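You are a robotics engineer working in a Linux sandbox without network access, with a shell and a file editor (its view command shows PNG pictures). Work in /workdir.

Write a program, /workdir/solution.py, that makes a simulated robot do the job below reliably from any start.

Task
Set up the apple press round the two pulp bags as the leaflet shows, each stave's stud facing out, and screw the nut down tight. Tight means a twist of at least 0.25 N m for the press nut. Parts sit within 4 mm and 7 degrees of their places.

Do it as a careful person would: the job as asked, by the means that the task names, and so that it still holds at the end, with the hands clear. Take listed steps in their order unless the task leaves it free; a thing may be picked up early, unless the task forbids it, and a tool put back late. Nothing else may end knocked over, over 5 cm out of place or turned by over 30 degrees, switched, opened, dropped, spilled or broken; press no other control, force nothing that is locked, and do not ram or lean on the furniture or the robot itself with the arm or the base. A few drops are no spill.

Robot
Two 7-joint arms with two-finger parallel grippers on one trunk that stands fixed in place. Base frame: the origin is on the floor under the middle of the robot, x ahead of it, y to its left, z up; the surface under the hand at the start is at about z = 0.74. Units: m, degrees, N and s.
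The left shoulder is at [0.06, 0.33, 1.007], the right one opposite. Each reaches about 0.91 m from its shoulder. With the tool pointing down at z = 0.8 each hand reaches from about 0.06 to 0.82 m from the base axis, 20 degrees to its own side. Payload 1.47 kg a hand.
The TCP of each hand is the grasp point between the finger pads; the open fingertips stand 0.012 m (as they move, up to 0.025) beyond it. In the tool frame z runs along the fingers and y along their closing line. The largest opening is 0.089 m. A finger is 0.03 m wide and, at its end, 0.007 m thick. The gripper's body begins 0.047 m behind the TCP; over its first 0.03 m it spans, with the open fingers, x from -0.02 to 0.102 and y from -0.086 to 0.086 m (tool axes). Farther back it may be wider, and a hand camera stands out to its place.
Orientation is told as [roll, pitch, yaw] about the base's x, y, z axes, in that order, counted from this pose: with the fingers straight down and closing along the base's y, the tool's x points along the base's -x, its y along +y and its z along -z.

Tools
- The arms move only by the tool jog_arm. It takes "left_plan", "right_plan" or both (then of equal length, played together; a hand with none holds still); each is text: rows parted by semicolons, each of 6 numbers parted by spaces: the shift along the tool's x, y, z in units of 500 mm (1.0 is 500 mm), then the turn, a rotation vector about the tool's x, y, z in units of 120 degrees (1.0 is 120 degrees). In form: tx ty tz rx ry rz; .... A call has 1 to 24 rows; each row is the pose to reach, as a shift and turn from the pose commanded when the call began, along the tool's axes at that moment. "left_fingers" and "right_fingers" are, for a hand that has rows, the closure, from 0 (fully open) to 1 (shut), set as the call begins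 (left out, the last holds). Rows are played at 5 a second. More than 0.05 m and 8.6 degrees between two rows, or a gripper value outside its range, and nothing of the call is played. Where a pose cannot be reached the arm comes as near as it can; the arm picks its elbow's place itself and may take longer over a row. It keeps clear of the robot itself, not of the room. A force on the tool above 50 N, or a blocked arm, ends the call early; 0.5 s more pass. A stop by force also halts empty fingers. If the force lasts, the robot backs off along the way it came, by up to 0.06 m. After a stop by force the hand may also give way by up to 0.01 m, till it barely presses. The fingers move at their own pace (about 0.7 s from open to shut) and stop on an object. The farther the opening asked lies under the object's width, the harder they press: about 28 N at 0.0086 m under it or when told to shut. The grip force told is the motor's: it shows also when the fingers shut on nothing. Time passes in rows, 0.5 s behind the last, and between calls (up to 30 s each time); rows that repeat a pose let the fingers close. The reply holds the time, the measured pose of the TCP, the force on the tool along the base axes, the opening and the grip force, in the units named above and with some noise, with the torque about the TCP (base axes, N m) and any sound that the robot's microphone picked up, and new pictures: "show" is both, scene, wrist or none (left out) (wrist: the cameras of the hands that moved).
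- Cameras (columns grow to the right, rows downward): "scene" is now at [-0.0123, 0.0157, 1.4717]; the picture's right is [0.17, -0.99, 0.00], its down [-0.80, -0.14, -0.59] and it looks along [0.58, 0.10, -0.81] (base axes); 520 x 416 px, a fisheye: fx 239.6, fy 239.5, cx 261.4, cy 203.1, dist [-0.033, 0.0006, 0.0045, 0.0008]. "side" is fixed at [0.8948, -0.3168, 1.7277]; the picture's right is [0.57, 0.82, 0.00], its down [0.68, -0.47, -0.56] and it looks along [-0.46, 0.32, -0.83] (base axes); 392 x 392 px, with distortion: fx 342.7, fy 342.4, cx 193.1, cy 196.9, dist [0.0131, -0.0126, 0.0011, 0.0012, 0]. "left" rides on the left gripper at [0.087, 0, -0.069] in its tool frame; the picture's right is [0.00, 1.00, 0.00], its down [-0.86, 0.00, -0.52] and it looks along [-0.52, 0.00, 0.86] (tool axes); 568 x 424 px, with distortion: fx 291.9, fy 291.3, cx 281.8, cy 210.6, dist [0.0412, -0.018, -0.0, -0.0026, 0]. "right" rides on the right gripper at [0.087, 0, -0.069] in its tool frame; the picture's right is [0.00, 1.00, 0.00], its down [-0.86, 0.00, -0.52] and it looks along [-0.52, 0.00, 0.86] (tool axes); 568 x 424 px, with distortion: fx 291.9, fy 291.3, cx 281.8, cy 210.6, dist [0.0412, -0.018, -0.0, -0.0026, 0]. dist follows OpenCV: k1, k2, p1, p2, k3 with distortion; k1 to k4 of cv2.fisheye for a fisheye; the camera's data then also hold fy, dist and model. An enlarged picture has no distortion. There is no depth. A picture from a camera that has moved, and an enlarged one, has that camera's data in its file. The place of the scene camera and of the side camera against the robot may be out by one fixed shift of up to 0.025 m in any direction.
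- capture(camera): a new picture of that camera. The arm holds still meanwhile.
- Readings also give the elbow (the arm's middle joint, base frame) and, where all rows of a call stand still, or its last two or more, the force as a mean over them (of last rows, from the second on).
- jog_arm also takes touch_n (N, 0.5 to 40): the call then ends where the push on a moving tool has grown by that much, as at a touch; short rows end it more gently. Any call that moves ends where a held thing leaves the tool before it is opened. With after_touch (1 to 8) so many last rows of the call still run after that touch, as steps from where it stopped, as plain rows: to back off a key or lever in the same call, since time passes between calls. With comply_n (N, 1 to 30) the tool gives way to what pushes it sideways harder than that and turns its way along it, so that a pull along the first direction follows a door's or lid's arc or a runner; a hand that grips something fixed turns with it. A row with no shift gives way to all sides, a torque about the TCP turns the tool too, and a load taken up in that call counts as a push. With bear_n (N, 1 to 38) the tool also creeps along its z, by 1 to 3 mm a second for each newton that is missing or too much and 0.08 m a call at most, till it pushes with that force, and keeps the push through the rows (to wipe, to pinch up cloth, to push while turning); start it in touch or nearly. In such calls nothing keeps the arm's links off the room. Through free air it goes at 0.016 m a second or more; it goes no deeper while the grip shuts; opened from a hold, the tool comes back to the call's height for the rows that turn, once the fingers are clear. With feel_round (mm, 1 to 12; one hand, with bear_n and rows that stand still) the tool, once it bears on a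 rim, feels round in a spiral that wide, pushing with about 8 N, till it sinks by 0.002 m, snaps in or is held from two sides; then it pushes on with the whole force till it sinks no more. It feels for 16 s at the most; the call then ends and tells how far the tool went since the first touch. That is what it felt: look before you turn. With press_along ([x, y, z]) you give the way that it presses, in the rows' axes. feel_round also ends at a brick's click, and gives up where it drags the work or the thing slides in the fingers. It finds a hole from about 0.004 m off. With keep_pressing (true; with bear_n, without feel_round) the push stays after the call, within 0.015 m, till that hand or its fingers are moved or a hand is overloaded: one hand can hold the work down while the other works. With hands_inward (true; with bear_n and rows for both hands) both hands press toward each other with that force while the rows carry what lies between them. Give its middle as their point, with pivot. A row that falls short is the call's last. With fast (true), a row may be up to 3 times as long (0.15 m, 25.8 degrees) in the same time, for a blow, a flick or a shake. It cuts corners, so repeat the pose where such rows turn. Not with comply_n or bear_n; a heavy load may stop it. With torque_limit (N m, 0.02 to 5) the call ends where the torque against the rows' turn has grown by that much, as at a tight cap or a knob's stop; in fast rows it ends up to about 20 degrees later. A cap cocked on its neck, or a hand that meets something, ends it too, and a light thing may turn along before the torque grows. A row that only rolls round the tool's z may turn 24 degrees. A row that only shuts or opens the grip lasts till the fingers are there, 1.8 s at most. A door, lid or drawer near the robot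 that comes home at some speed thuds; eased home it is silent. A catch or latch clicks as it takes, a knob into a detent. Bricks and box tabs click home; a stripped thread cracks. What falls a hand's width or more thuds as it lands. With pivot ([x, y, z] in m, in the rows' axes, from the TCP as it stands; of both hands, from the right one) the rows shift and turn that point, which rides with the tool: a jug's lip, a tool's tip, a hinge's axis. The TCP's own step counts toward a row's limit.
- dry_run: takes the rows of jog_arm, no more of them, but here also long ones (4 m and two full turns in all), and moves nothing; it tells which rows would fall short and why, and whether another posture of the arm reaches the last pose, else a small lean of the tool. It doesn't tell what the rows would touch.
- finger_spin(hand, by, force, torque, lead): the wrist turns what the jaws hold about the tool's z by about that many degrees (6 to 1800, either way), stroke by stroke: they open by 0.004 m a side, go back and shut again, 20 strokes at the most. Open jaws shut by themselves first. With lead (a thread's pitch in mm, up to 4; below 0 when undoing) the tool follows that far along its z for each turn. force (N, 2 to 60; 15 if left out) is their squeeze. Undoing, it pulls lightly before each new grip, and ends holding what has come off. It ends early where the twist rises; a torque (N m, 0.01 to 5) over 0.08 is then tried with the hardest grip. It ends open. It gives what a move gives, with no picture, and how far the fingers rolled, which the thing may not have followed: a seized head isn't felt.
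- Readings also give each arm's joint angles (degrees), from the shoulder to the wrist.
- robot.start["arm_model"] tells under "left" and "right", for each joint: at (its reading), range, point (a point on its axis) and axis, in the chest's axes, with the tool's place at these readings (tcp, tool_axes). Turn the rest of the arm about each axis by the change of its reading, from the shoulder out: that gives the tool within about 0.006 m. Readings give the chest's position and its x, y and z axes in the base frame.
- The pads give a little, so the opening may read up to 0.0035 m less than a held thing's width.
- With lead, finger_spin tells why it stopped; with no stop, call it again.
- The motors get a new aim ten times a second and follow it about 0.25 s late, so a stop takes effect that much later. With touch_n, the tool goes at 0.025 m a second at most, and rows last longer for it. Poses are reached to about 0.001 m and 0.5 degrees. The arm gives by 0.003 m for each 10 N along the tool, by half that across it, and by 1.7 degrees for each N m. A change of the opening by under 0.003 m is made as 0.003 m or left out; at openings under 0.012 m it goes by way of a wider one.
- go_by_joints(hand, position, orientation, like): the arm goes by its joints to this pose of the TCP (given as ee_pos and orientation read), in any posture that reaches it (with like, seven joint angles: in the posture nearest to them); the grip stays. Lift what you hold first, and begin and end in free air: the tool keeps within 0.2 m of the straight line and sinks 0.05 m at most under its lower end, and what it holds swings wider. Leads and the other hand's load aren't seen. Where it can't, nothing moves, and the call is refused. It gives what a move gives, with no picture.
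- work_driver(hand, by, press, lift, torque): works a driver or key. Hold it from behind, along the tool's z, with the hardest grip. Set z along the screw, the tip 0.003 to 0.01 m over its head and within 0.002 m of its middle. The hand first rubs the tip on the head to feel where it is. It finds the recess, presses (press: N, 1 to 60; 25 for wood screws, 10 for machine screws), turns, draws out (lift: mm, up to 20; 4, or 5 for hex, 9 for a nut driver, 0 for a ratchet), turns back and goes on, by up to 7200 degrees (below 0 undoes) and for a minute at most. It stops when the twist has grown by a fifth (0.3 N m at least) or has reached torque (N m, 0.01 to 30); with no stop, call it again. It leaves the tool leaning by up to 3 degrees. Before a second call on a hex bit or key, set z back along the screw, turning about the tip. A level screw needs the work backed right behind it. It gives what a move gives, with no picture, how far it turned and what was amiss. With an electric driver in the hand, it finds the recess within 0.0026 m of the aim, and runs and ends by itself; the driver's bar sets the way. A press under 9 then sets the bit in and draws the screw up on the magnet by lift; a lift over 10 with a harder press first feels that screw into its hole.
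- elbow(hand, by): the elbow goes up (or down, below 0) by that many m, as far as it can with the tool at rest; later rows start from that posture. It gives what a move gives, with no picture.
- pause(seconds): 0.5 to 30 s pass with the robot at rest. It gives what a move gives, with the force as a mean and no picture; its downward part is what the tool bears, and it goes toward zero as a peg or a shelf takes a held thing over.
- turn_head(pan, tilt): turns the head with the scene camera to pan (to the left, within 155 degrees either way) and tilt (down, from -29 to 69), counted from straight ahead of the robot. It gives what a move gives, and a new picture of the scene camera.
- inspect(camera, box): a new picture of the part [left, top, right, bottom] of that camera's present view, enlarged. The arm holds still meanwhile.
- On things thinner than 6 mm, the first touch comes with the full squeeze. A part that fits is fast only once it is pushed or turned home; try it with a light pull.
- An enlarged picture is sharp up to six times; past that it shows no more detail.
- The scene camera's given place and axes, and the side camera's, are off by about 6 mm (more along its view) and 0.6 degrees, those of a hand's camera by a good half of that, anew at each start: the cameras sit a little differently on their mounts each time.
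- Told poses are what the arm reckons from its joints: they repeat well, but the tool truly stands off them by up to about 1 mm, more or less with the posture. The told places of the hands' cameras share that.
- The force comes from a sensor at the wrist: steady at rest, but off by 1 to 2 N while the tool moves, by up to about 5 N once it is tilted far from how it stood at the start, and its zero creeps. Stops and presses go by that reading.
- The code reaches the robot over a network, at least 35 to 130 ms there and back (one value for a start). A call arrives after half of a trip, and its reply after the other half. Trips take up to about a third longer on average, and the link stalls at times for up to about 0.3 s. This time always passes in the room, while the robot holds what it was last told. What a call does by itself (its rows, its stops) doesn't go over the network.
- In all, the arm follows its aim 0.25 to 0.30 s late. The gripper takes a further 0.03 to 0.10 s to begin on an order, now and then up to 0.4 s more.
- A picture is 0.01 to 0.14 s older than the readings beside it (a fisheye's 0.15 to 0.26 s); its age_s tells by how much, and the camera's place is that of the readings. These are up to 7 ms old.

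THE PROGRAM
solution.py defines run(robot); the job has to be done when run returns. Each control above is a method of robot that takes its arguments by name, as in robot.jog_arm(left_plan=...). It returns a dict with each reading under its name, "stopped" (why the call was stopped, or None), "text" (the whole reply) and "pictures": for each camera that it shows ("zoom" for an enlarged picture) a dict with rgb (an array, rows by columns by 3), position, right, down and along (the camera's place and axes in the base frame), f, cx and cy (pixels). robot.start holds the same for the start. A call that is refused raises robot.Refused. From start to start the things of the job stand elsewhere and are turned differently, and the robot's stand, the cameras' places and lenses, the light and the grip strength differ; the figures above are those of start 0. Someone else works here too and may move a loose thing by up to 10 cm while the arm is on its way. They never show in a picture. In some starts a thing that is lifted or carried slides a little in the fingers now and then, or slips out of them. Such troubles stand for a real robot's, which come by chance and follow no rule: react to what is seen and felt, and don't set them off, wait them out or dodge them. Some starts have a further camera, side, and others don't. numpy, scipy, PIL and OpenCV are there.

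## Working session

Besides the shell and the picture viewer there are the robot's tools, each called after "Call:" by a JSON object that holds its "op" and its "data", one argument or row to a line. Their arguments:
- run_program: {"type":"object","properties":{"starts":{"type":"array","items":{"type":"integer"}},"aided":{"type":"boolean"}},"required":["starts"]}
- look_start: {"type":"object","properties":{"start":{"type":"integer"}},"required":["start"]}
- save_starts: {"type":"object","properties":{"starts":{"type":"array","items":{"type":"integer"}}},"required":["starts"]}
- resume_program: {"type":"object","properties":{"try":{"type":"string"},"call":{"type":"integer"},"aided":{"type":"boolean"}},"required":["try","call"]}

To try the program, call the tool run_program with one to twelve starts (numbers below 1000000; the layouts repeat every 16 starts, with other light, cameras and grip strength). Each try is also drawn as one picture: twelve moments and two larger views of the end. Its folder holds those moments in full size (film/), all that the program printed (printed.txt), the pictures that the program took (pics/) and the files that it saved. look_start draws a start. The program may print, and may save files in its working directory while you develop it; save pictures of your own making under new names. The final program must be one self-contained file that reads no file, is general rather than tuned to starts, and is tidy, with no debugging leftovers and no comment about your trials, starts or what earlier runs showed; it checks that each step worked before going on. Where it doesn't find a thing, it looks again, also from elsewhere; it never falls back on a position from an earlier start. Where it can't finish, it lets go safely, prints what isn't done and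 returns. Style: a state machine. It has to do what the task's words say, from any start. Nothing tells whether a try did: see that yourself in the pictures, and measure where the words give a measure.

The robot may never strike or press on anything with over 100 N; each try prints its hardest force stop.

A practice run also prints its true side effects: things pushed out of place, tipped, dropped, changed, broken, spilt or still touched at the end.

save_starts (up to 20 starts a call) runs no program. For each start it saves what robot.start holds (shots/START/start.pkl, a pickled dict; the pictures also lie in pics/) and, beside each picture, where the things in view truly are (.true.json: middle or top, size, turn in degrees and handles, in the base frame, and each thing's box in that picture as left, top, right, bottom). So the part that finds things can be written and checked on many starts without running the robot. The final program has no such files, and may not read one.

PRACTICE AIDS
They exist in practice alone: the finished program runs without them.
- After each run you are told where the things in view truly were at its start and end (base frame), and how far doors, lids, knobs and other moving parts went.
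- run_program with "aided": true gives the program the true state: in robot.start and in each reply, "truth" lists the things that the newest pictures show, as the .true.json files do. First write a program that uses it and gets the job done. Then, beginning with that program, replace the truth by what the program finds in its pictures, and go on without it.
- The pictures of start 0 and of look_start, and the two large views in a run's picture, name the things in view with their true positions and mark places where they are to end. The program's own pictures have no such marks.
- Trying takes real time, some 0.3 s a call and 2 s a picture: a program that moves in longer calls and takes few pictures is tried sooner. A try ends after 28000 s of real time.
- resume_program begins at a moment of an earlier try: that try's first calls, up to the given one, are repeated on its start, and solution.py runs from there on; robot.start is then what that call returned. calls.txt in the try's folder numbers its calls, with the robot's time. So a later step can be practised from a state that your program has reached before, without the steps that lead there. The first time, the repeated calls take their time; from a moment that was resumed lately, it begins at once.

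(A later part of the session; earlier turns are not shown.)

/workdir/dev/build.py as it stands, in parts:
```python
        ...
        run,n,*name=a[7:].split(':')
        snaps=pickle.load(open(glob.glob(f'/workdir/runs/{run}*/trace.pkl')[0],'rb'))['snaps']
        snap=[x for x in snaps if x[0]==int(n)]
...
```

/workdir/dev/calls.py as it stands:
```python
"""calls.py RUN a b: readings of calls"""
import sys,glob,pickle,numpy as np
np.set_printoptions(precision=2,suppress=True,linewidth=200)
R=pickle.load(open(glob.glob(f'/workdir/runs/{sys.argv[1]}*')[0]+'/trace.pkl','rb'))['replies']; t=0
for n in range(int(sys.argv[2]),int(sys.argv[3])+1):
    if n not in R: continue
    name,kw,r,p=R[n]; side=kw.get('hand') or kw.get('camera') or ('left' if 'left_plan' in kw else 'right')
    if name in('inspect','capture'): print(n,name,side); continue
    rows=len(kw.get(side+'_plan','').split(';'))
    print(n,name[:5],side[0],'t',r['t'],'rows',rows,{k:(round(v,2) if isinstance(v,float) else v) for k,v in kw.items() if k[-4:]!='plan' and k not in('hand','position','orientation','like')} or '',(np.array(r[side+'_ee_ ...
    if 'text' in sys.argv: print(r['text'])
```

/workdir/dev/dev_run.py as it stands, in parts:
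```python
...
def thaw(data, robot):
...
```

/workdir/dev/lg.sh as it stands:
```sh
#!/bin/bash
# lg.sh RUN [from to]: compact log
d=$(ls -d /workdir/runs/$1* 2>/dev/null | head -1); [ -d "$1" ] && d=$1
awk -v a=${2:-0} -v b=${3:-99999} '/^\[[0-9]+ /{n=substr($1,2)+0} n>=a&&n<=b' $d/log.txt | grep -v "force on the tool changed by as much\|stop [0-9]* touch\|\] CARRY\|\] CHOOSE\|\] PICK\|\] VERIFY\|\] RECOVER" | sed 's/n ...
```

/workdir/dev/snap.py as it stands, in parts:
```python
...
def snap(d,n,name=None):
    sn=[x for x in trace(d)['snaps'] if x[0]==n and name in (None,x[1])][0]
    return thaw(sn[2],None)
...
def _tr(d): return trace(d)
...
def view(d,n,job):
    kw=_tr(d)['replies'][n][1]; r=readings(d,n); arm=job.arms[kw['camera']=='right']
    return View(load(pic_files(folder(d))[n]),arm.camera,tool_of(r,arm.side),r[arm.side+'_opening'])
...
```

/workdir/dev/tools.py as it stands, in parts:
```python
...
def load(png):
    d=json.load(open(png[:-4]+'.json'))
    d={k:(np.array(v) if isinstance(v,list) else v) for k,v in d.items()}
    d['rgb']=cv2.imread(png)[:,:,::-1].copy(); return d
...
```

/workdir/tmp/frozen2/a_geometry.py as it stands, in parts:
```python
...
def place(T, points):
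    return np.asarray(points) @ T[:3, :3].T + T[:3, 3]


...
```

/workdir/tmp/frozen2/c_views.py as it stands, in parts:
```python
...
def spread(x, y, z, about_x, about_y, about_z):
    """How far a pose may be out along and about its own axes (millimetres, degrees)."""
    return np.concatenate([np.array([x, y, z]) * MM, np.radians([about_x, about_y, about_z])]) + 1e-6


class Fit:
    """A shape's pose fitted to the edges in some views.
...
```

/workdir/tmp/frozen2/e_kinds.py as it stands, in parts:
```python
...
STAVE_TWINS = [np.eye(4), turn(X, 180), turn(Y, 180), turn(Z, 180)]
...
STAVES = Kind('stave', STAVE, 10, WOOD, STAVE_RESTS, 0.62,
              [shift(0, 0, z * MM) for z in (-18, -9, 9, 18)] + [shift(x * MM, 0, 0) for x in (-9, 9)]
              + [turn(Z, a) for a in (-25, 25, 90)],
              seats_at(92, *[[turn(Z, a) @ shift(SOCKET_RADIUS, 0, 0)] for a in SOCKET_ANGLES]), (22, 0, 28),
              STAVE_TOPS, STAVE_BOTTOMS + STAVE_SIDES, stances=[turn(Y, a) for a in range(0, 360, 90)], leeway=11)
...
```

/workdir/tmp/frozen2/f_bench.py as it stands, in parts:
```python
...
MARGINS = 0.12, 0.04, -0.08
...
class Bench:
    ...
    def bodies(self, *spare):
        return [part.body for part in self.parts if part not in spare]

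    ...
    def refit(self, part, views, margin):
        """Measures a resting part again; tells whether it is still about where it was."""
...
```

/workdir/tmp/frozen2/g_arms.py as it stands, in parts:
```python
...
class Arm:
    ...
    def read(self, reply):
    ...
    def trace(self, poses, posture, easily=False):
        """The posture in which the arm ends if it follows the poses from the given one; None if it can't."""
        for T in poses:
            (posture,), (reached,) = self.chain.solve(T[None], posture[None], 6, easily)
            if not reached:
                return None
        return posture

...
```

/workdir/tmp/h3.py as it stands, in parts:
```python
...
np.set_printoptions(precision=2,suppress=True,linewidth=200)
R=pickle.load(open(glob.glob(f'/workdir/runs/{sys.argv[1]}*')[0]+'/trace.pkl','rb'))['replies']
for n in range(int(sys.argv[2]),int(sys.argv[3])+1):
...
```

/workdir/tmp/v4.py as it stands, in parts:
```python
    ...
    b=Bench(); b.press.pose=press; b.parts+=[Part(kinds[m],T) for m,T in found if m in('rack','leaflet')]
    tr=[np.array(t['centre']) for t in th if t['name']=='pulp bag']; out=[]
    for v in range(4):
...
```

```bash
cd /workdir; cat > dev/lean.py <<'EOF'
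"""lean.py RUN...: calls at which the true tilts of the seated staves or the hoop's height changed"""
import sys,glob,pickle,numpy as np
for run in sys.argv[1:]:
    tr=pickle.load(open(glob.glob(f'/workdir/runs/{run}*')[0]+'/trace.pkl','rb')); R=tr['replies']; last=None; sn=[(n,s) for n,s,_ in tr['snaps']]; out=[]
    allt=[R[n][2].get('truth') for n in sorted(k for k in R if isinstance(k,int)) if R[n][2].get('truth')]
    b=[x for x in allt[-1] if x['name']=='pulp bag'] or [x for x in allt[-1] if x['name']=='stave']; m=np.mean([x['centre'] for x in b],0); known=['.']*10; hoop=''
    for n in sorted(k for k in R if isinstance(k,int)):
        t=R[n][2].get('truth')
        if not t: continue
        for x in t:
            d=np.array(x['centre'])-m
            if x['name']=='stave' and abs(x['centre'][2]-.832)<.003 and np.hypot(*d[:2])<.075: known[int(np.degrees(np.arctan2(d[1],d[0]))%360//36)]=str(min(9,x['tilt'])) if x['tilt']>1 else '0'
            if 'hoop' in x['name'] and np.hypot(*d[:2])<.01 and x['centre'][2]<.872: hoop=f"H{round(x['centre'][2]*200)*5}/{x['tilt']//2*2}"
        s=''.join(known).replace('.','0')+' '+hoop
        if s!=last: out.append(f"{n}:{[k for i,k in sn if i<n][-1]}:{s}")
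        last=s
    print(run,' | '.join(out[1:]))
EOF
python3 dev/lean.py 034_start2{16,17,18,19,20,21,23,09,26,30}; grep -n "LINE_UP.*hoop" -A5 runs/034_*/log.txt | grep "load" | cut -c10-120
```

```text
034_start216 432:seat:0000000000 H870/0
034_start217 375:seat:0000000000 H870/0
034_start218 340:inspect:0000000500  | 449:seat:0000000500 H870/0 | 486:seat:0000000200 H870/0 | 487:seat:0000000000 H870/0
034_start219 333:seat:0000000200  | 334:seat:0000000000  | 439:seat:0000000000 H870/0
034_start220 406:seat:0000000000 H870/0
034_start221 370:seat:0000000000 H870/0
034_start223 409:line_up:0000005550  | 423:seat:0000005550 H870/2 | 425:seat:0000025550 H870/0 | 427:seat:0000025550 H870/6 | 449:seat:0000023540 H870/6 | 450:seat:0000023550 H870/6 | 458:seat:0000023550 H870/8 | 459:seat:0000022550 H870/8 | 474:seat:0000022540 H870/8 | 475:seat:0000022550 H870/10 | 476:seat:0020032420 H870/10 | 477:seat:0020022520 H870/12 | 486:seat:0233030502 H870/12 | 487:seat:0233020500 H870/12 | 494:seat:0332020500 H870/14 | 495:seat:2332000500 H870/14 | 496:seat:2343020302 H870/14 | 497:seat:2343020300 H870/14 | 504:seat:2343000200 H870/14 | 522:seat:2343000000 H870/14 | 523:seat:2342000000 H870/14 | 539:seat:2332000000 H870/14 | 560:regrip:2342000000 H870/14 | 561:screw:2342000000 H870/16 | 565:regrip:2332000000 H870/16 | 570:regrip:2342000000 H870/16 | 571:screw:2343000000 H870/16 | 575:regrip:2333000000 H870/16 | 580:regrip:2343000000 H870/16 | 612:regrip:0040000220 H800/0 | 616:screw:0030000220 H800/0 | 619:tighten:0020000220 H800/0 | 620:tighten:0000000220 H800/0
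034_start209 379:seat:0000000000 H870/0
034_start226 320:seat:0000000020  | 321:seat:0000000000  | 392:seat:0000000000 H870/0
034_start230 376:seat:0000000000 H870/0
start209/log.txt-283-   load hoop  q 0.785 c 0.0 n 85.0 [ 0.1  0.5 -0.4  0.8  0.   0.2]
start209/log.txt-286-   load hoop  q 0.873 c 0.0 n 305.0 [ 0.2  0.2 -0.7 -0.  -0.   0.3]
start216/log.txt-304-   load hoop  q 0.753 c 0.0 n 74.0 [-0.   0.1 -0.7  0.8  0.   0.1]
start216/log.txt-307-   load hoop  q 0.833 c 0.0 n 302.0 [-0.1 -0.1 -0.4  0.1  0.   0.5]
start217/log.txt-274-   load hoop  q 0.755 c 0.0 n 75.0 [-0.   0.3 -0.4  0.6 -0.   0.4]
start217/log.txt-277-   load hoop  q 0.852 c 0.0 n 270.0 [ 0.2  0.3  0.1 -0.   0.2  0.2]
start218/log.txt-291-   load hoop  q 0.746 c 0.0 n 70.0 [ 0.2 -0.1  0.1  0.3  0.2 -0. ]
start218/log.txt-294-   load hoop  q 0.855 c 0.0 n 308.0 [ 0.3  0.1 -0.1 -0.1 -0.1  0.4]
start219/log.txt-316-   load hoop  q 0.798 c 0.0 n 87.0 [-0.2  0.6  0.4  0.  -0.2  0.1]
start219/log.txt-319-   load hoop  q 0.813 c 0.0 n 262.0 [ 0.3  0.9 -2.8  0.3  1.3  0. ]
start220/log.txt-293-   load hoop  q 0.772 c 0.0 n 87.0 [ 0.2  0.5  0.3  0.4  0.1 -0. ]
start220/log.txt-296-   load hoop  q 0.867 c 0.0 n 264.0 [ 0.2  0.2 -0.4 -0.   0.1  0.3]
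start221/log.txt-262-   load hoop  q 0.741 c 0.0 n 94.0 [ 0.2  0.5 -7.9 -5.1 -0.   0.1]
start221/log.txt-265-   load hoop  q 0.872 c 0.0 n 299.0 [ 0.2  0.1 -2.7 -1.1 -0.6  0.1]
start223/log.txt-328-   load hoop  q 0.762 c 0.0 n 104.0 [  0.3  -4.4 -22.5 -15.2  -0.    0.1]
start223/log.txt-331-   load hoop  q 0.812 c 0.0 n 229.0 [-0.   0.3 -1.6 -0.5 -0.   0.6]
start226/log.txt-284-   load hoop  q 0.751 c 0.0 n 85.0 [ 0.1  0.8 -0.5  0.8  0.2  0.1]
start226/log.txt-287-   load hoop  q 0.846 c 0.0 n 302.0 [ 0.2  0.4 -0.3  0.2  0.1  0.5]
start230/log.txt-271-   load hoop  q 0.788 c 0.0 n 75.0 [-0.1  0.2 -0.1  0.6 -0.   0.2]
start230/log.txt-274-   load hoop  q 0.917 c 0.0 n 294.0 [ 0.   0.4  0.4 -0.3  0.  -0.1]
```

```bash
cd /workdir; grep -n "LINE_UP.*nut" -A40 runs/034_start219/log.txt | head -60 | sed 's/np.float64//g; s/  */ /g; s/\[ /[/g' | cut -c1-190; grep -n "50 N\|stop .* force" runs/034_start223/log.txt | grep -v "as much" | cut -c1-200
```

```text
418:[542 t=1096 cpu=181] LINE_UP Placing l nut at [355 -103 872] tip [534 -1 971] z [-0. 0. -1.] opening 0.04 seat 0
419- load nut q 0.76 c 0.0 n 118.0 [-0.3 2. -1.2 0.4 -0.3 0. ]
420- press press base q 0.813 c 0.0 n 183.0 [0.2 0.7 -0. 0. 0. 0.1]
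421-[546 t=1100 cpu=181] SEAT 
422- stop 548 stopped in row 6 (left hand): the force on the tool changed by as much as was asked; the commanded pose now lies on the row's line, as far along as th
423- feel True [-0.7 1. -3.2 -0.1 -0.3 0.2] [-1. -0.8 -3.6 0.12 0.1 0. ]
424-[548 t=1104 cpu=181] SCREW 
425- stroke 198.802 [531.9 -0.6 969.2] [-5.4 -3.6 1.3 0. 0.24 0.02] 30.0
426-[549 t=1109 cpu=181] REGRIP 
427- grip 30.0 [0.5 0.4 0.2] [-0.4 -1.4 1.3]
428-[553 t=1116 cpu=181] SCREW 
429- stroke 197.658 [533.1 -0.5 960.1] [0.3 0. 2.8 0.1 0.11 0.03] 30.0
430-[554 t=1121 cpu=181] REGRIP 
431- grip 30.0 [0.6 0. 0. ] [-0.2 -1.4 1. ]
432-[558 t=1128 cpu=181] SCREW 
433- stroke 196.794 [533.8 -0.7 960.5] [-2.1 -0.1 2.6 0.21 0.16 0.02] 30.0
434-[559 t=1133 cpu=181] REGRIP 
435- grip 30.0 [0.5 0.1 0.1] [-0.4 -1.5 1.6]
436-[563 t=1140 cpu=181] SCREW 
437- stroke 195.865 [533.9 -0.8 960.9] [2.7 0.4 3.4 0.08 0.09 0.03] 30.0
438-[564 t=1145 cpu=181] REGRIP 
439- grip 30.0 [1. -1.7 0.1] [-0.5 -1.7 1.4]
440-[568 t=1151 cpu=181] SCREW 
441- stroke 194.898 [532.6 -0.5 960.7] [0.7 -0.4 2.7 0.2 0.15 0.02] 30.0
442-[569 t=1156 cpu=181] REGRIP 
443- grip 29.6 [0.5 0.4 0.2] [-0.7 -1.7 1.6]
444-[573 t=1162 cpu=181] SCREW 
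445- stroke 193.867 [532.9 -0.6 960.9] [0.5 1. 2.6 0.02 0.06 0.02] 29.6
446-[574 t=1167 cpu=181] REGRIP 
447- grip 29.6 [0.3 -0.2 0. ] [-0.7 -1.3 1.4]
448-[578 t=1174 cpu=181] SCREW 
449- stroke 193.216 [533.8 -0.7 960.9] [2.7 0.3 2.3 0. 0.03 0. ] 29.6
450-[579 t=1179 cpu=181] REGRIP 
451- grip 29.6 [0.1 0. -0.3] [-0.4 -1.5 1.5]
452-[583 t=1185 cpu=181] SCREW 
453- stroke 192.161 [533.9 -0.5 960.6] [0.6 0.6 2.2 -0.01 0.02 0.01] 29.6
454-[584 t=1190 cpu=181] REGRIP 
455- grip 29.6 [0.1 0.1 -0.2] [-0.6 -1.4 1.4]
456-[588 t=1197 cpu=181] SCREW 
457- stroke 191.4 [533. -0.5 961.4] [0.1 0.5 2.4 0.04 0.08 0.03] 29.6
458-[589 t=1202 cpu=181] REGRIP 
243:   stop 310 stopped in row 1 (left hand): the force on the tool passed its limit at 50 N (the readings are from after the stop); the commanded pose is now the mea
```

```bash
cd /workdir; W=190 dev/lg.sh 034_start219 588 630; echo; W=190 dev/lg.sh 034_start223 300 316;  echo; W=190 dev/lg.sh 034_start218 326 345; python3 dev/calls.py 034_start223 307 311;  python3 dev/calls.py 034_start218 337 341
```

```text
[588 t=1197,181] SCREW 
 stroke 191.4 [533. -0.5 961.4] [0.1 0.5 2.4 0.04 0.08 0.03] 29.6
[589 t=1202,181] REGRIP 
 grip 29.6 [0.9 -2.7 -0.1] [-0.6 -1.5 1.6]
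[593 t=1208,181] SCREW 
 stroke 190.765 [536.1 -0.7 961.5] [4.8 -5.6 2. 0.14 -0.07 0.05] 27.5
[594 t=1214,181] REGRIP 
 grip 27.5 [1.1 -0.9 0.2] [-0.5 -1.4 1.5]
[598 t=1221,181] SCREW 
 stroke 190.188 [532.2 -0.6 961. ] [-5.3 2.5 3.3 0.34 0.1 0.03] 27.5
[599 t=1226,181] REGRIP 
 grip 27.5 [0.7 -0.6 0.3] [-0.6 -1.2 1.5]
[603 t=1232,181] SCREW 
 stroke 189.462 [533.8 -0.5 960.9] [0.9 -0.7 2.6 0.25 0.09 0.04] 27.5
[604 t=1238,181] REGRIP 
 grip 27.5 [-0.5 0.4 0.5] [-0.3 -1.6 1.4]
[608 t=1244,181] SCREW 
 stop 609 stopped in row 7 (left hand): the torque grew by the amount asked; the commanded pose is now the measured one
 snug 48.4 [533.6 -0.6 960.5] [0.4 0.4 0.5 -0.01 0.09 -0.25] 27.5
[609 t=1246,181] TIGHTEN 
 creep -57.5 [533.6 -0.6 960.5] [-0.6 0.2 0.4 0.11 -0.12 0.22] 27.5 0.23
 creep -63.4 [533.6 -0.6 960.5] [-1.4 0.6 0.3 0.04 -0.13 0.36] 27.9 0.37
 creep -69.3 [533.6 -0.6 960.5] [0.6 0. 0.1 0.02 0.22 0.4 ] 28.3 0.41
 creep -74.9 [533.6 -0.5 960.5] [-1.6 0.8 1.2 0.07 0.12 0.61] 28.8 0.62
[613 t=1252,181] CHECK_NUT 
 nut at 197.63 0.49
 SETBACK the nut is stiff before it is down
[618 t=1258,181] SURVEY 
 found press:1 leafl:1 rack:2 bag:2 tray:1 bridg:1 hoop:1 washe:1 nut:1 half :2 stave:10 
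[626 t=1269,183] LOOK Pick r nut at [535 -7 950] tip [0 0 29] z [0. -0.01 -1. ] o0.039 way 2
 refit nut False q 0.211 c 0.686 n 123.0 [3.1 0.3 -0.2 -0. 0. 28.3]
 SETBACK the nut is not where it was
[630 t=1276,183] SURVEY 
 found press:1 leafl:1 rack:2 bag:2 tray:1 bridg:1 hoop:1 washe:1 nut:1 half :2 stave:10 

 seated stave True q 0.863 n 81.0 [0.5 0.1 0.2 -0.8 0. -0.4]
[302 t=656,182] LOOK Pick l stave at [367 159 749] tip [-24 0 -4] z [0.45 0.14 -0.88] o0.039 way 2
 stud False flip 0 [nan nan 0. 0.09]
 refit stave True q 0.782 c 0.972 n 101.0 [-6. 1.5 0.7 -0.4 -2.1 -13.5]
[305 t=687,204] LOOK Pick l stave at [365 158 755] tip [-18 0 -4] z [0.21 0.03 -0.98] o0.039 way 3
 stud False flip 0 [nan nan 0.01 0.09]
 refit stave True q 0.761 c 0.956 n 101.0 [0. 0.9 0.1 -0.1 0.1 -4.7]
 ease [-0.3 -0.7 0.2 0. 0. 0.1] [0. 0. -0.1]
 stop 310 stopped in row 1 (left hand): the force on the tool passed its limit at 50 N (the readings are from after the stop); the commanded pose is now the mea
 grip 38.9 [0.1 -0.2 0. ] [0.2 1.4 0.1]
 SETBACK the left hand missed the stave
[313 t=721,204] SURVEY 
 refit nut False q 0.657 c 0.95 n 224.0 [-0.8 -0.3 -0.3 -0. 0. -1. ]
 refit stave False q 0.107 n 366.0 [-1.6 0.4 0.1 -1.6 1.4 -0.9]
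 found press:1 leafl:1 rack:2 bag:2 tray:1 bridg:1 hoop:1 washe:1 nut:1 half :2 stave:10 

 seated stave True q 0.841 n 108.0 [0.6 -0.5 0.6 -0.2 0. 0. ]
[327 t=670,120] LOOK Pick r stave at [585 -152 746] tip [-22 5 -4] z [-0.21 -0.07 -0.97] o0.034 way 3
 stud False flip 0 [nan nan 0.1 0.15]
 refit stave True q 0.837 c 0.986 n 101.0 [-4. 0.6 1.1 -0.4 -2.1 -2.4]
 ease [0.4 0.2 -0.5 -0. -0.1 0.1] [0.3 0. 0.3]
 grip 30.4 [0.1 0. 0.4] [0.1 0.2 0.2]
[333 t=682,123] HAND_OVER HandOver r stave at [585 -152 870] tip [375 272 956] z [0.45 0.78 -0.42]
 load stave q 0.651 n 113.0 [4.4 1.9 -2.5 -0.7 1.9 15. ]
 stud False flip 0 [nan nan nan 0.08]
[337 t=691,124] INSPECT 
 stop 340 stopped (right hand): the held thing left the tool; the commanded pose is now the measured one
 SOUND 340 ['heard: thud']
 SETBACK the stave left the right hand
[341 t=700,124] SURVEY 
 REFUSED go_by_joints it found no way there; nothing moved
 found press:1 leafl:1 rack:2 bag:2 tray:1 bridg:1 hoop:1 washe:1 nut:1 half :2 stave:10 
307 inspect left
308 jog_a l t 713.1 rows 8 {'left_fingers': 0.56} [360.1 161.3 801.3] [ -7.5   1.7 107.5] F [-0.1 -0.1  0.3] M [ 0.02 -0.02  0.01] w 0.0392 
309 jog_a l t 714.8 rows 5 {'touch_n': 6} [361.6 162.2 777.6] [ -7.4   1.9 107.3] F [ 0.   0.  -0.1] M [ 0.   -0.01  0.01] w 0.0392 
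310 jog_a l t 716.2 rows 1 {'left_fingers': 1.0} [360.1 163.1 777.2] [ -7.2   1.4 107.2] F [ 0.3  0.1 -0.3] M [-0.01  0.02  0.  ] w 0.0 stopped in row 1 (left hand): the force on the tool passed i
311 jog_a l t 717.4 rows 1 {'left_fingers': 0.56} [360.1 163.1 777.2] [ -7.2   1.4 107.2] F [ 0.1 -0.2  0. ] M [0.03 0.   0.01] w 0.0389 
337 inspect left
338 go_by l t 693.8 rows 1  [ 319.9  510.7 1066.6] [   6.1   30.2 -177.3] F [ 0.4  0.1 -0.1] M [ 0.    0.03 -0.02] w 0.0439 
339 go_by r t 696.7 rows 1  [ 450.7  -23.8 1027. ] [   6.2   69.1 -106. ] F [ 0.1 -0.1  0.2] M [-0.04  0.05  0.01] w 0.0304 
340 go_by r t 698.3 rows 1  [ 380.2 -114.5  958.7] [ -17.3   66.4 -122.7] F [ 0.5 -0.2  0.6] M [-0.06  0.06  0.06] w 0.0 stopped (right hand): the held thing left the tool; the comm
341 pause r t 699.5 rows 1 {'seconds': 0.5} [ 380.2 -114.4  958.8] [ -17.3   66.4 -122.6] F [ 0.4 -0.3  0.6] M [-0.04  0.05  0.05] w 0.0 
```

```bash
cd /workdir; cat dev/pics.py | head -20; python3 dev/pics.py 034_start219 613-632 k=0.8 cols=3
```

```text
"""pics.py RUN n n-n... [cols=3] [k=scale]: montage of a run's pictures (by call number) into tmp/a.png"""
import sys,glob; sys.path.insert(0,'/workdir/dev')
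from tools import *
d=glob.glob(f'/workdir/runs/{sys.argv[1]}*')[0]; cols=3; ims=[]; k=1; fs=pic_files(d)
for a in sys.argv[2:]:
    if a.startswith('cols='): cols=int(a[5:]); continue
    if a.startswith('k='): k=float(a[2:]); continue
    lo,hi=(list(map(int,a.split('-')))*2)[:2]
    for n,f in fs.items():
        if lo<=n<=hi:
            im=load(f)['rgb']; im=cv2.resize(im,None,fx=k,fy=k,interpolation=cv2.INTER_AREA) if k!=1 else im
            cv2.putText(im,str(n),(5,20),0,.6,(0,255,255),2); ims.append(im)
save('a',grid(ims,min(cols,len(ims))))
```

View /workdir/tmp/a.png

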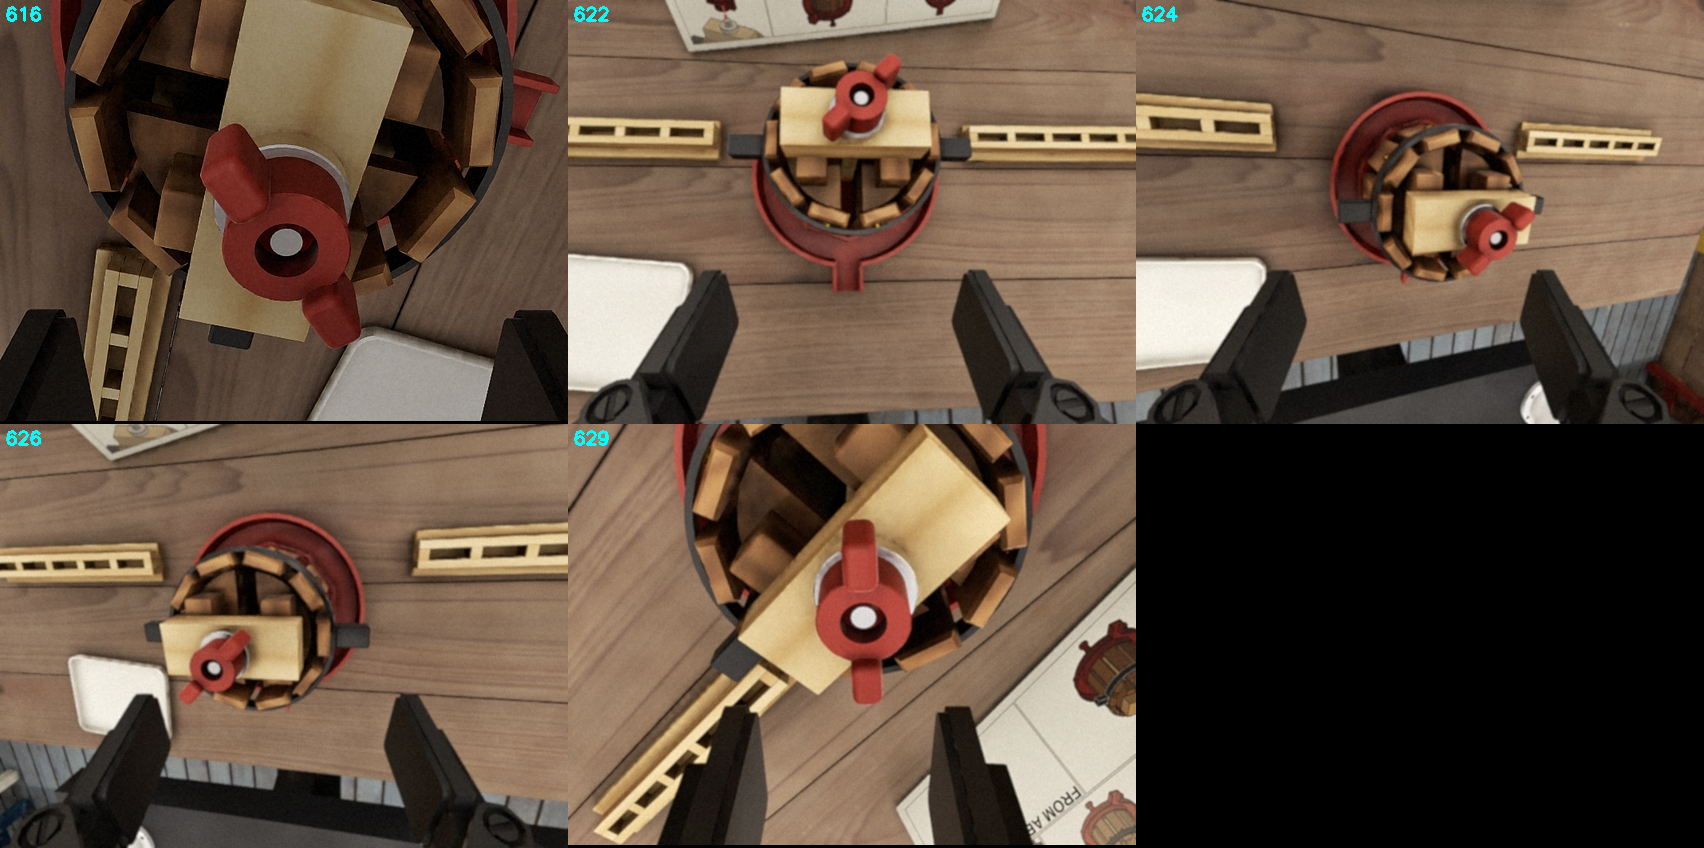

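```bash
cd /workdir; for p in "219:slid too far" "219:fell short" "226:near the other arm" "216:over its seat" "226:washer left"; do r=${p%%:*}; echo "== $p"; grep -n "SETBACK.*${p#*:}" -B9 -A3 runs/034_start$r/log.txt | grep -v "force on the tool changed\|CARRY\|RECOVER" | sed 's/np.float64//g; s/  */ /g; s/\[ /[/g' | cut -c1-180; done; grep -n "SETBACK.*-2 mm" -B5 runs/034_start219/log.txt | cut -c1-180
```

```text
== 219:slid too far
200- load stave q 0.862 c 0.0 n 96.0 [-0.3 0.2 0.8 0.7 0.6 -0.4]
201- stud True flip 0 [0.72 0.03 nan 0.02]
202- ease [-0.9 -0.6 0. 0.4 -0.1 0.2] [-3.3 -1.8 1.3]
203- grip 10.1 [-3.1 -2.1 1.4] [0.5 -0.1 -0.3]
205-[284 t=596 cpu=137] LINE_UP Placing r stave at [433 189 946] tip [526 -63 896] z [0.59 -0.01 -0.81] opening 0.02 seat 7
206- REFUSED go_by_joints it found no way there; nothing moved
207- load stave q 0.845 c 0.0 n 78.0 [0.4 1.5 0.5 -2.6 0.2 0.4]
208- press press base q 0.792 c 0.0 n 124.0 [2.2 -0.5 0.2 -0. -0. 0. ]
209: SETBACK the stave has slid too far in the fingers
212-[291 t=611 cpu=137] LINE_UP Placing r stave at [535 -88 964] tip [563 -58 896] z [0.51 0.36 -0.78] opening 0.02 seat 8
== 219:fell short
212-[291 t=611 cpu=137] LINE_UP Placing r stave at [535 -88 964] tip [563 -58 896] z [0.51 0.36 -0.78] opening 0.02 seat 8
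213- REFUSED go_by_joints it found no way there; nothing moved
214- load stave q 0.852 c 0.0 n 78.0 [0.1 0.4 -0.1 -0.5 -0.1 0.1]
215- press press base q 0.902 c 0.0 n 160.0 [-0.4 0.3 0. -0. -0. 0. ]
216-[296 t=625 cpu=138] SEAT 
218- feel True [-14.6 0.7 -17.7 0.3 -0.4 0.2] [-1.8 -1.7 0.9 0.13 -0.13 0.05]
219- round [2.3 5. 16.6 0.5 0. 0.2] [-2.3 -0.6 10.1 0.27 -0.27 0.01]
220: SETBACK the right arm fell short
223-[302 t=651 cpu=138] LINE_UP Placing r stave at [578 -56 941] tip [590 -32 896] z [0.21 0.6 -0.78] opening 0.02 seat 9
== 226:near the other arm
172- ease [-0.2 -0.3 0.4 -0.2 -0.2 0.1] [-0.1 -0.4 -0.2]
173- grip 30.0 [-0.1 -0.2 -0.1] [-0.5 0. -0.5]
175-[238 t=480 cpu=113] HAND_OVER HandOver r stave at [328 -332 867] tip [404 -188 956] z [-0.98 0.01 -0.21]
176- load stave q 0.893 c 0.0 n 100.0 [0.7 0. 1.4 0.3 -0.7 -0.5]
177- stud True flip 0 [0.76 0.05 nan 0.01]
178- ease [0.3 -0. -0.5 0. 0.3 -0.1] [-0.3 -0.1 -0.3]
179- grip 10.0 [-0.2 -0.3 0.1] [0. -0.5 -0.8]
180- stop 246 stopped in row 5 (left hand): the arm was blocked (arm near the other arm); the commanded pose is now the measured one
181: SETBACK the right arm was stopped (stopped in row 5 (left hand): the arm was blocked (arm near the other arm); the commanded pose is now the measured one)
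184-[247 t=504 cpu=113] LINE_UP Placing l stave at [381 -190 949] tip [428 -25 894] z [-0.11 0.34 -0.94] opening 0.02 seat 5
== 216:over its seat
173-[245 t=641 cpu=102] LINE_UP Placing l stave at [437 145 949] tip [474 -59 897] z [0.18 -0.56 -0.81] opening 0.02 seat 5
174- load stave q 0.855 c 0.0 n 78.0 [-0.1 -0.5 -0.5 -2.4 -0.1 -0.1]
175- press press base q 0.847 c 0.0 n 115.0 [1. 0.1 -0.1 -0. -0. -0. ]
176-[251 t=654 cpu=102] SEAT 
178- feel True [-15.8 2.5 -19.2 0.1 -0.1 -0.1] [0.1 -0.6 0.1 0.09 0.05 0. ]
179- stop 254 stopped in row 2 (left hand): it sank and bears again, or is held from two sides; the commanded pose is now the measured one
180- round [1.1 11.1 18.5 -1.2 -1.1 2.4] [0. -0.6 0.5 0.06 0.03 0. ]
181: SETBACK the stave stopped 19 mm over its seat
184-[257 t=676 cpu=102] INSPECT 
== 226:washer left
363-[464 t=903 cpu=168] LOOK Pick l washer at [280 -47 744] tip [0 0 26] z [0. -0. -1.] opening 0.045 way 2
364- refit washer True q 0.754 c 0.894 n 59.0 [-0.1 -0.3 -0.3 0. 0. 0. ]
365-[468 t=907 cpu=168] PICK 
366- ease [-0.5 -0.2 -0.6 -0.1 -0.1 -0.1] [0.2 0.6 -0.7]
367- grip 33.2 [0.3 0.7 -0.6] [-0.4 0.6 -0.3]
369-[472 t=915 cpu=168] LINE_UP Placing l washer at [280 -47 864] tip [485 0 955] z [-0. -0. -1.] opening 0.046 seat 0
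370- stop 474 stopped (left hand): the held thing left the tool; the commanded pose is now the measured one
371- SOUND 474 ['heard: thud']
372: SETBACK the washer left the left hand
374-[475 t=918 cpu=168] SURVEY 
375- found press:1 leafl:1 rack:2 bag:2 tray:1 bridg:1 hoop:1 washe:1 nut:1 half :2 stave:10 
230-[311 t=666 cpu=140] LINE_UP Placing r stave at [ 433 -188  943] tip [589 -29 900] z [ 0.18  0.52 -0.83] opening 0.02 seat 9
231-   load stave  q 0.83 c 0.0 n 80.0 [-1.  -1.5 -0.2  1.1 -0.3 -0.9]
232-   press press base  q 0.865 c 0.0 n 140.0 [-0.   0.1  0.1  0.  -0.  -0. ]
233-[317 t=677 cpu=140] SEAT 
234-   feel False [-2.2 -0.1 -1.8 -0.5 -0.3 -0.1] [-3.4   0.5   3.    0.25 -0.15 -0.18]
235:   SETBACK the stave stopped -2 mm over its seat
```

```bash
cd /workdir; python3 dev/pics.py 034_start223 303-320 k=0.8 cols=3
```

```text
(no output)
```

View /workdir/tmp/a.png

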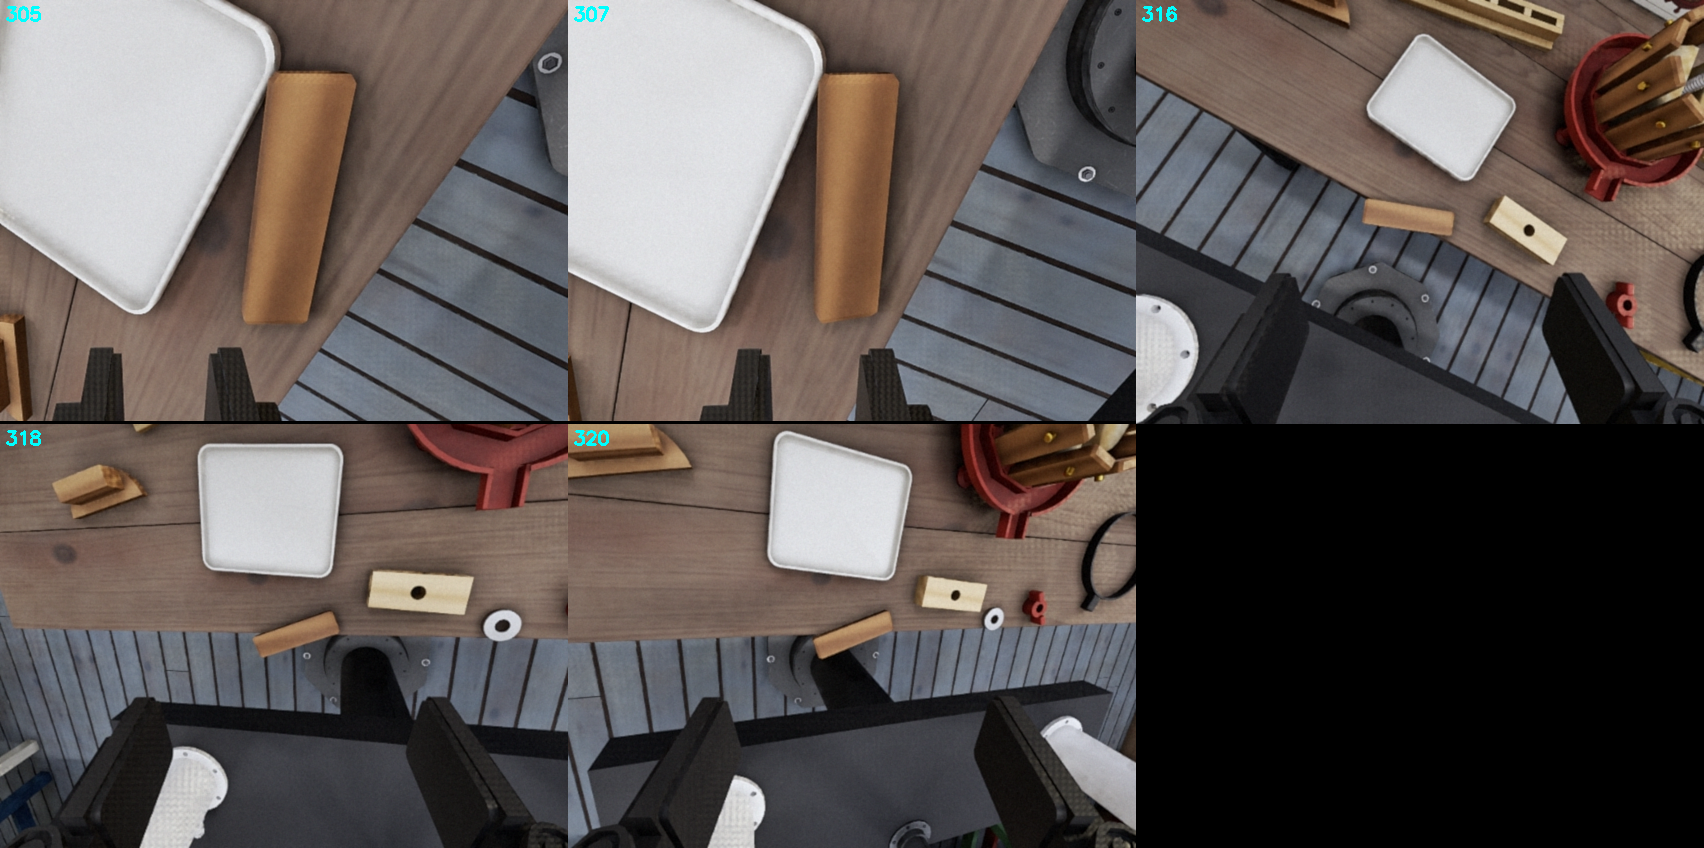

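```bash
cd /workdir; cat > dev/looks.py <<'EOF'
"""single-view refits of staves against the truth"""
exec(open('/workdir/dev/snap.py').read())
def cases(runs,kind=STAVES):
    for run in runs:
        tr=_tr(run); R=tr['replies']; S=tr['snaps']
        for (n,name,data),(m,nxt,_) in zip(S,S[1:]):
            if name!='look' or m not in R or R[m][0]!='inspect': continue
            job=thaw(data,None); part=job.plan.part
            if part.kind is not kind: continue
            t=[x for x in R[m][2].get('truth') or [] if x['name']=='stave']
            if not t: continue
            t=min(t,key=lambda x:np.linalg.norm(x['centre']-part.middle))
            yield run,m,job,part,view(run,m,job),t
def err(T,t):
    return min(((place(T@w,STAVE.middle)-t['centre'])*1000 for w in STAVE_TWINS[:3:2]),key=np.linalg.norm)
def slopes(T): return np.degrees(np.arcsin(abs(T[2,[1,2]]))).round()
if __name__=='__main__':
    def note(*a): pass
    rows=[]
    for run,m,job,part,v,t in cases(sys.argv[1:]):
        T0=part.pose; ok=job.bench.refit(part,[v],MARGINS[-1]); e0,e1=err(T0,t),err(part.pose,t)
        f=Fit(STAVE,part.pose,[v],spread(.1,.1,.1,.1,.1,.1),(1,),job.bench.bodies(part))
        rows.append((*e0,*e1))
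        if abs(e1[2])>2.2 or abs(e0[2])>2.2 or not ok or abs(slopes(T0)-slopes(part.pose)).max()>6: print(run[9:],m,ok,'q',round(f.quality,2),'before',e0.round(1),slopes(T0),'after',e1.round(1),slopes(part.pose),'tilt',t['tilt'],flush=True)
    rows=np.array(rows); print(len(rows),'median abs',np.median(abs(rows),0).round(1),'p90',np.percentile(abs(rows),90,0).round(1),'mean',np.median(rows,0).round(1))
EOF
RUNS=$(ls runs | grep '^03[34]' | grep -v '222\|213'); echo $RUNS > tmp/runs.txt; time python3 dev/looks.py $RUNS
```

```text
211 376 True q 0.92 before [ 2.4 -0.8 -3. ] [3. 1.] after [0.3 1.  1.2] [24.  1.] tilt 90
212 142 True q 0.91 before [ 1.8 -0.2  3.9] [1. 4.] after [1.2 0.7 1.7] [1. 4.] tilt 85
212 194 True q 0.89 before [0.7 0.2 4.8] [1. 4.] after [0.6 0.9 2. ] [1. 4.] tilt 85
215 234 True q 0.77 before [-0.9  0.4  1. ] [28.  0.] after [-1.6  2.3  7.2] [19.  4.] tilt 90
216 332 True q 0.9 before [-0.4  0.9  0.9] [2. 5.] after [-0.1  1.   2.3] [0. 6.] tilt 85
216 360 True q 0.83 before [-0.1  0.7  0.9] [1. 5.] after [1.9 0.  2.3] [0. 3.] tilt 85
216 376 True q 0.83 before [0.2 1.3 1.7] [0. 5.] after [1.1 0.1 2.7] [0. 4.] tilt 85
217 153 True q 0.82 before [-0.5 -0.1  0.3] [4. 3.] after [0.5 0.2 2.8] [1. 2.] tilt 93
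217 210 True q 0.91 before [1.  1.4 1.6] [4. 4.] after [-0.2  1.4  3. ] [0. 3.] tilt 85
217 320 True q 0.82 before [-1.2  1.1  1.4] [2. 5.] after [-1.2  2.   3.3] [2. 6.] tilt 85
218 191 True q 0.88 before [0.9 0.7 0.9] [3. 4.] after [ 1.2 -1.6  2.8] [0. 5.] tilt 85
218 329 True q 0.83 before [0.1 0.1 0.5] [2. 4.] after [ 0.3 -0.7  4.2] [1. 6.] tilt 85
218 390 True q 0.87 before [0.7 0.1 0.7] [19. 30.] after [ 0.6 -1.4  2.6] [17. 28.] tilt 60
219 79 True q 0.83 before [-0.5  0.5  1.4] [3. 5.] after [0.4 0.4 2.6] [0. 4.] tilt 85
219 106 True q 0.9 before [-1.1 -1.1  1.2] [4. 5.] after [-0.1 -0.4  2.6] [0. 5.] tilt 85
219 133 True q 0.9 before [-1.2 -0.6  1.2] [4. 4.] after [-0.2 -0.4  2.7] [1. 6.] tilt 85
219 190 True q 0.85 before [-0.1 -0.4  1.8] [6. 5.] after [ 0.2 -0.3  2.7] [1. 6.] tilt 85
219 368 True q 0.9 before [-0.1 -0.   2.8] [1. 4.] after [-0.9 -2.   0.1] [0. 4.] tilt 85
220 273 True q 0.88 before [-0.7 -0.2  1.7] [13.  2.] after [0.6 1.3 2.5] [1. 5.] tilt 85
220 275 True q 0.84 before [0.6 1.3 2.5] [1. 5.] after [0.1 0.2 2.1] [0. 5.] tilt 85
220 327 True q 0.82 before [-0.   0.8  0.4] [29.  0.] after [-0.1  0.5  8.1] [11.  1.] tilt 90
220 329 True q 0.75 before [-0.1  0.5  8.1] [11.  1.] after [0.1 2.  6. ] [8. 1.] tilt 90
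220 353 True q 0.9 before [ 0.6 -0.7  2.9] [1. 5.] after [-0.2 -0.3  1.7] [0. 3.] tilt 85
223 191 True q 0.71 before [-0.1 -0.3  4.1] [3. 7.] after [-0.1 -0.7  5.6] [5. 8.] tilt 83
223 305 True q 0.79 before [ 0.7 -0.6 -0.2] [28.  0.] after [-1.4 -2.1  5.7] [12.  2.] tilt 90
223 307 True q 0.76 before [-1.4 -2.1  5.7] [12.  2.] after [-0.7 -2.   5.9] [7. 2.] tilt 90
226 262 True q 0.91 before [0.3 0.4 0.8] [3. 0.] after [0.8 0.6 2.3] [0. 1.] tilt 90
226 289 True q 0.9 before [ 0.3 -0.1  0.4] [0. 5.] after [0.4 0.3 3.9] [0. 1.] tilt 85
226 326 True q 0.9 before [1.2 0.7 0.4] [2. 4.] after [0.5 0.  2.3] [1. 5.] tilt 85
230 81 True q 0.91 before [0.6 0.7 1.6] [2. 4.] after [1.1 0.1 2.6] [0. 5.] tilt 85
230 141 True q 0.85 before [1.  0.5 1.3] [1. 5.] after [ 1.7 -1.6  3.3] [0. 4.] tilt 85
230 194 True q 0.83 before [ 0.4 -0.4  0.8] [1. 4.] after [ 0.4 -0.7  2.9] [0. 4.] tilt 85
230 248 True q 0.91 before [ 0.7 -0.2  0.6] [2. 4.] after [ 2.  -0.8  2.9] [0. 5.] tilt 85
230 328 True q 0.91 before [0.1 0.  0.7] [3. 4.] after [-0.4 -1.3  3.3] [0. 3.] tilt 85
178 median abs [0.5 0.4 0.6 0.5 0.6 1.5] p90 [1.1 1.2 1.6 1.2 1.5 2.7] mean [0.2 0.2 0.6 0.2 0.1 1.5]
real	0m23.695s
user	0m23.198s
sys	0m0.447s
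```

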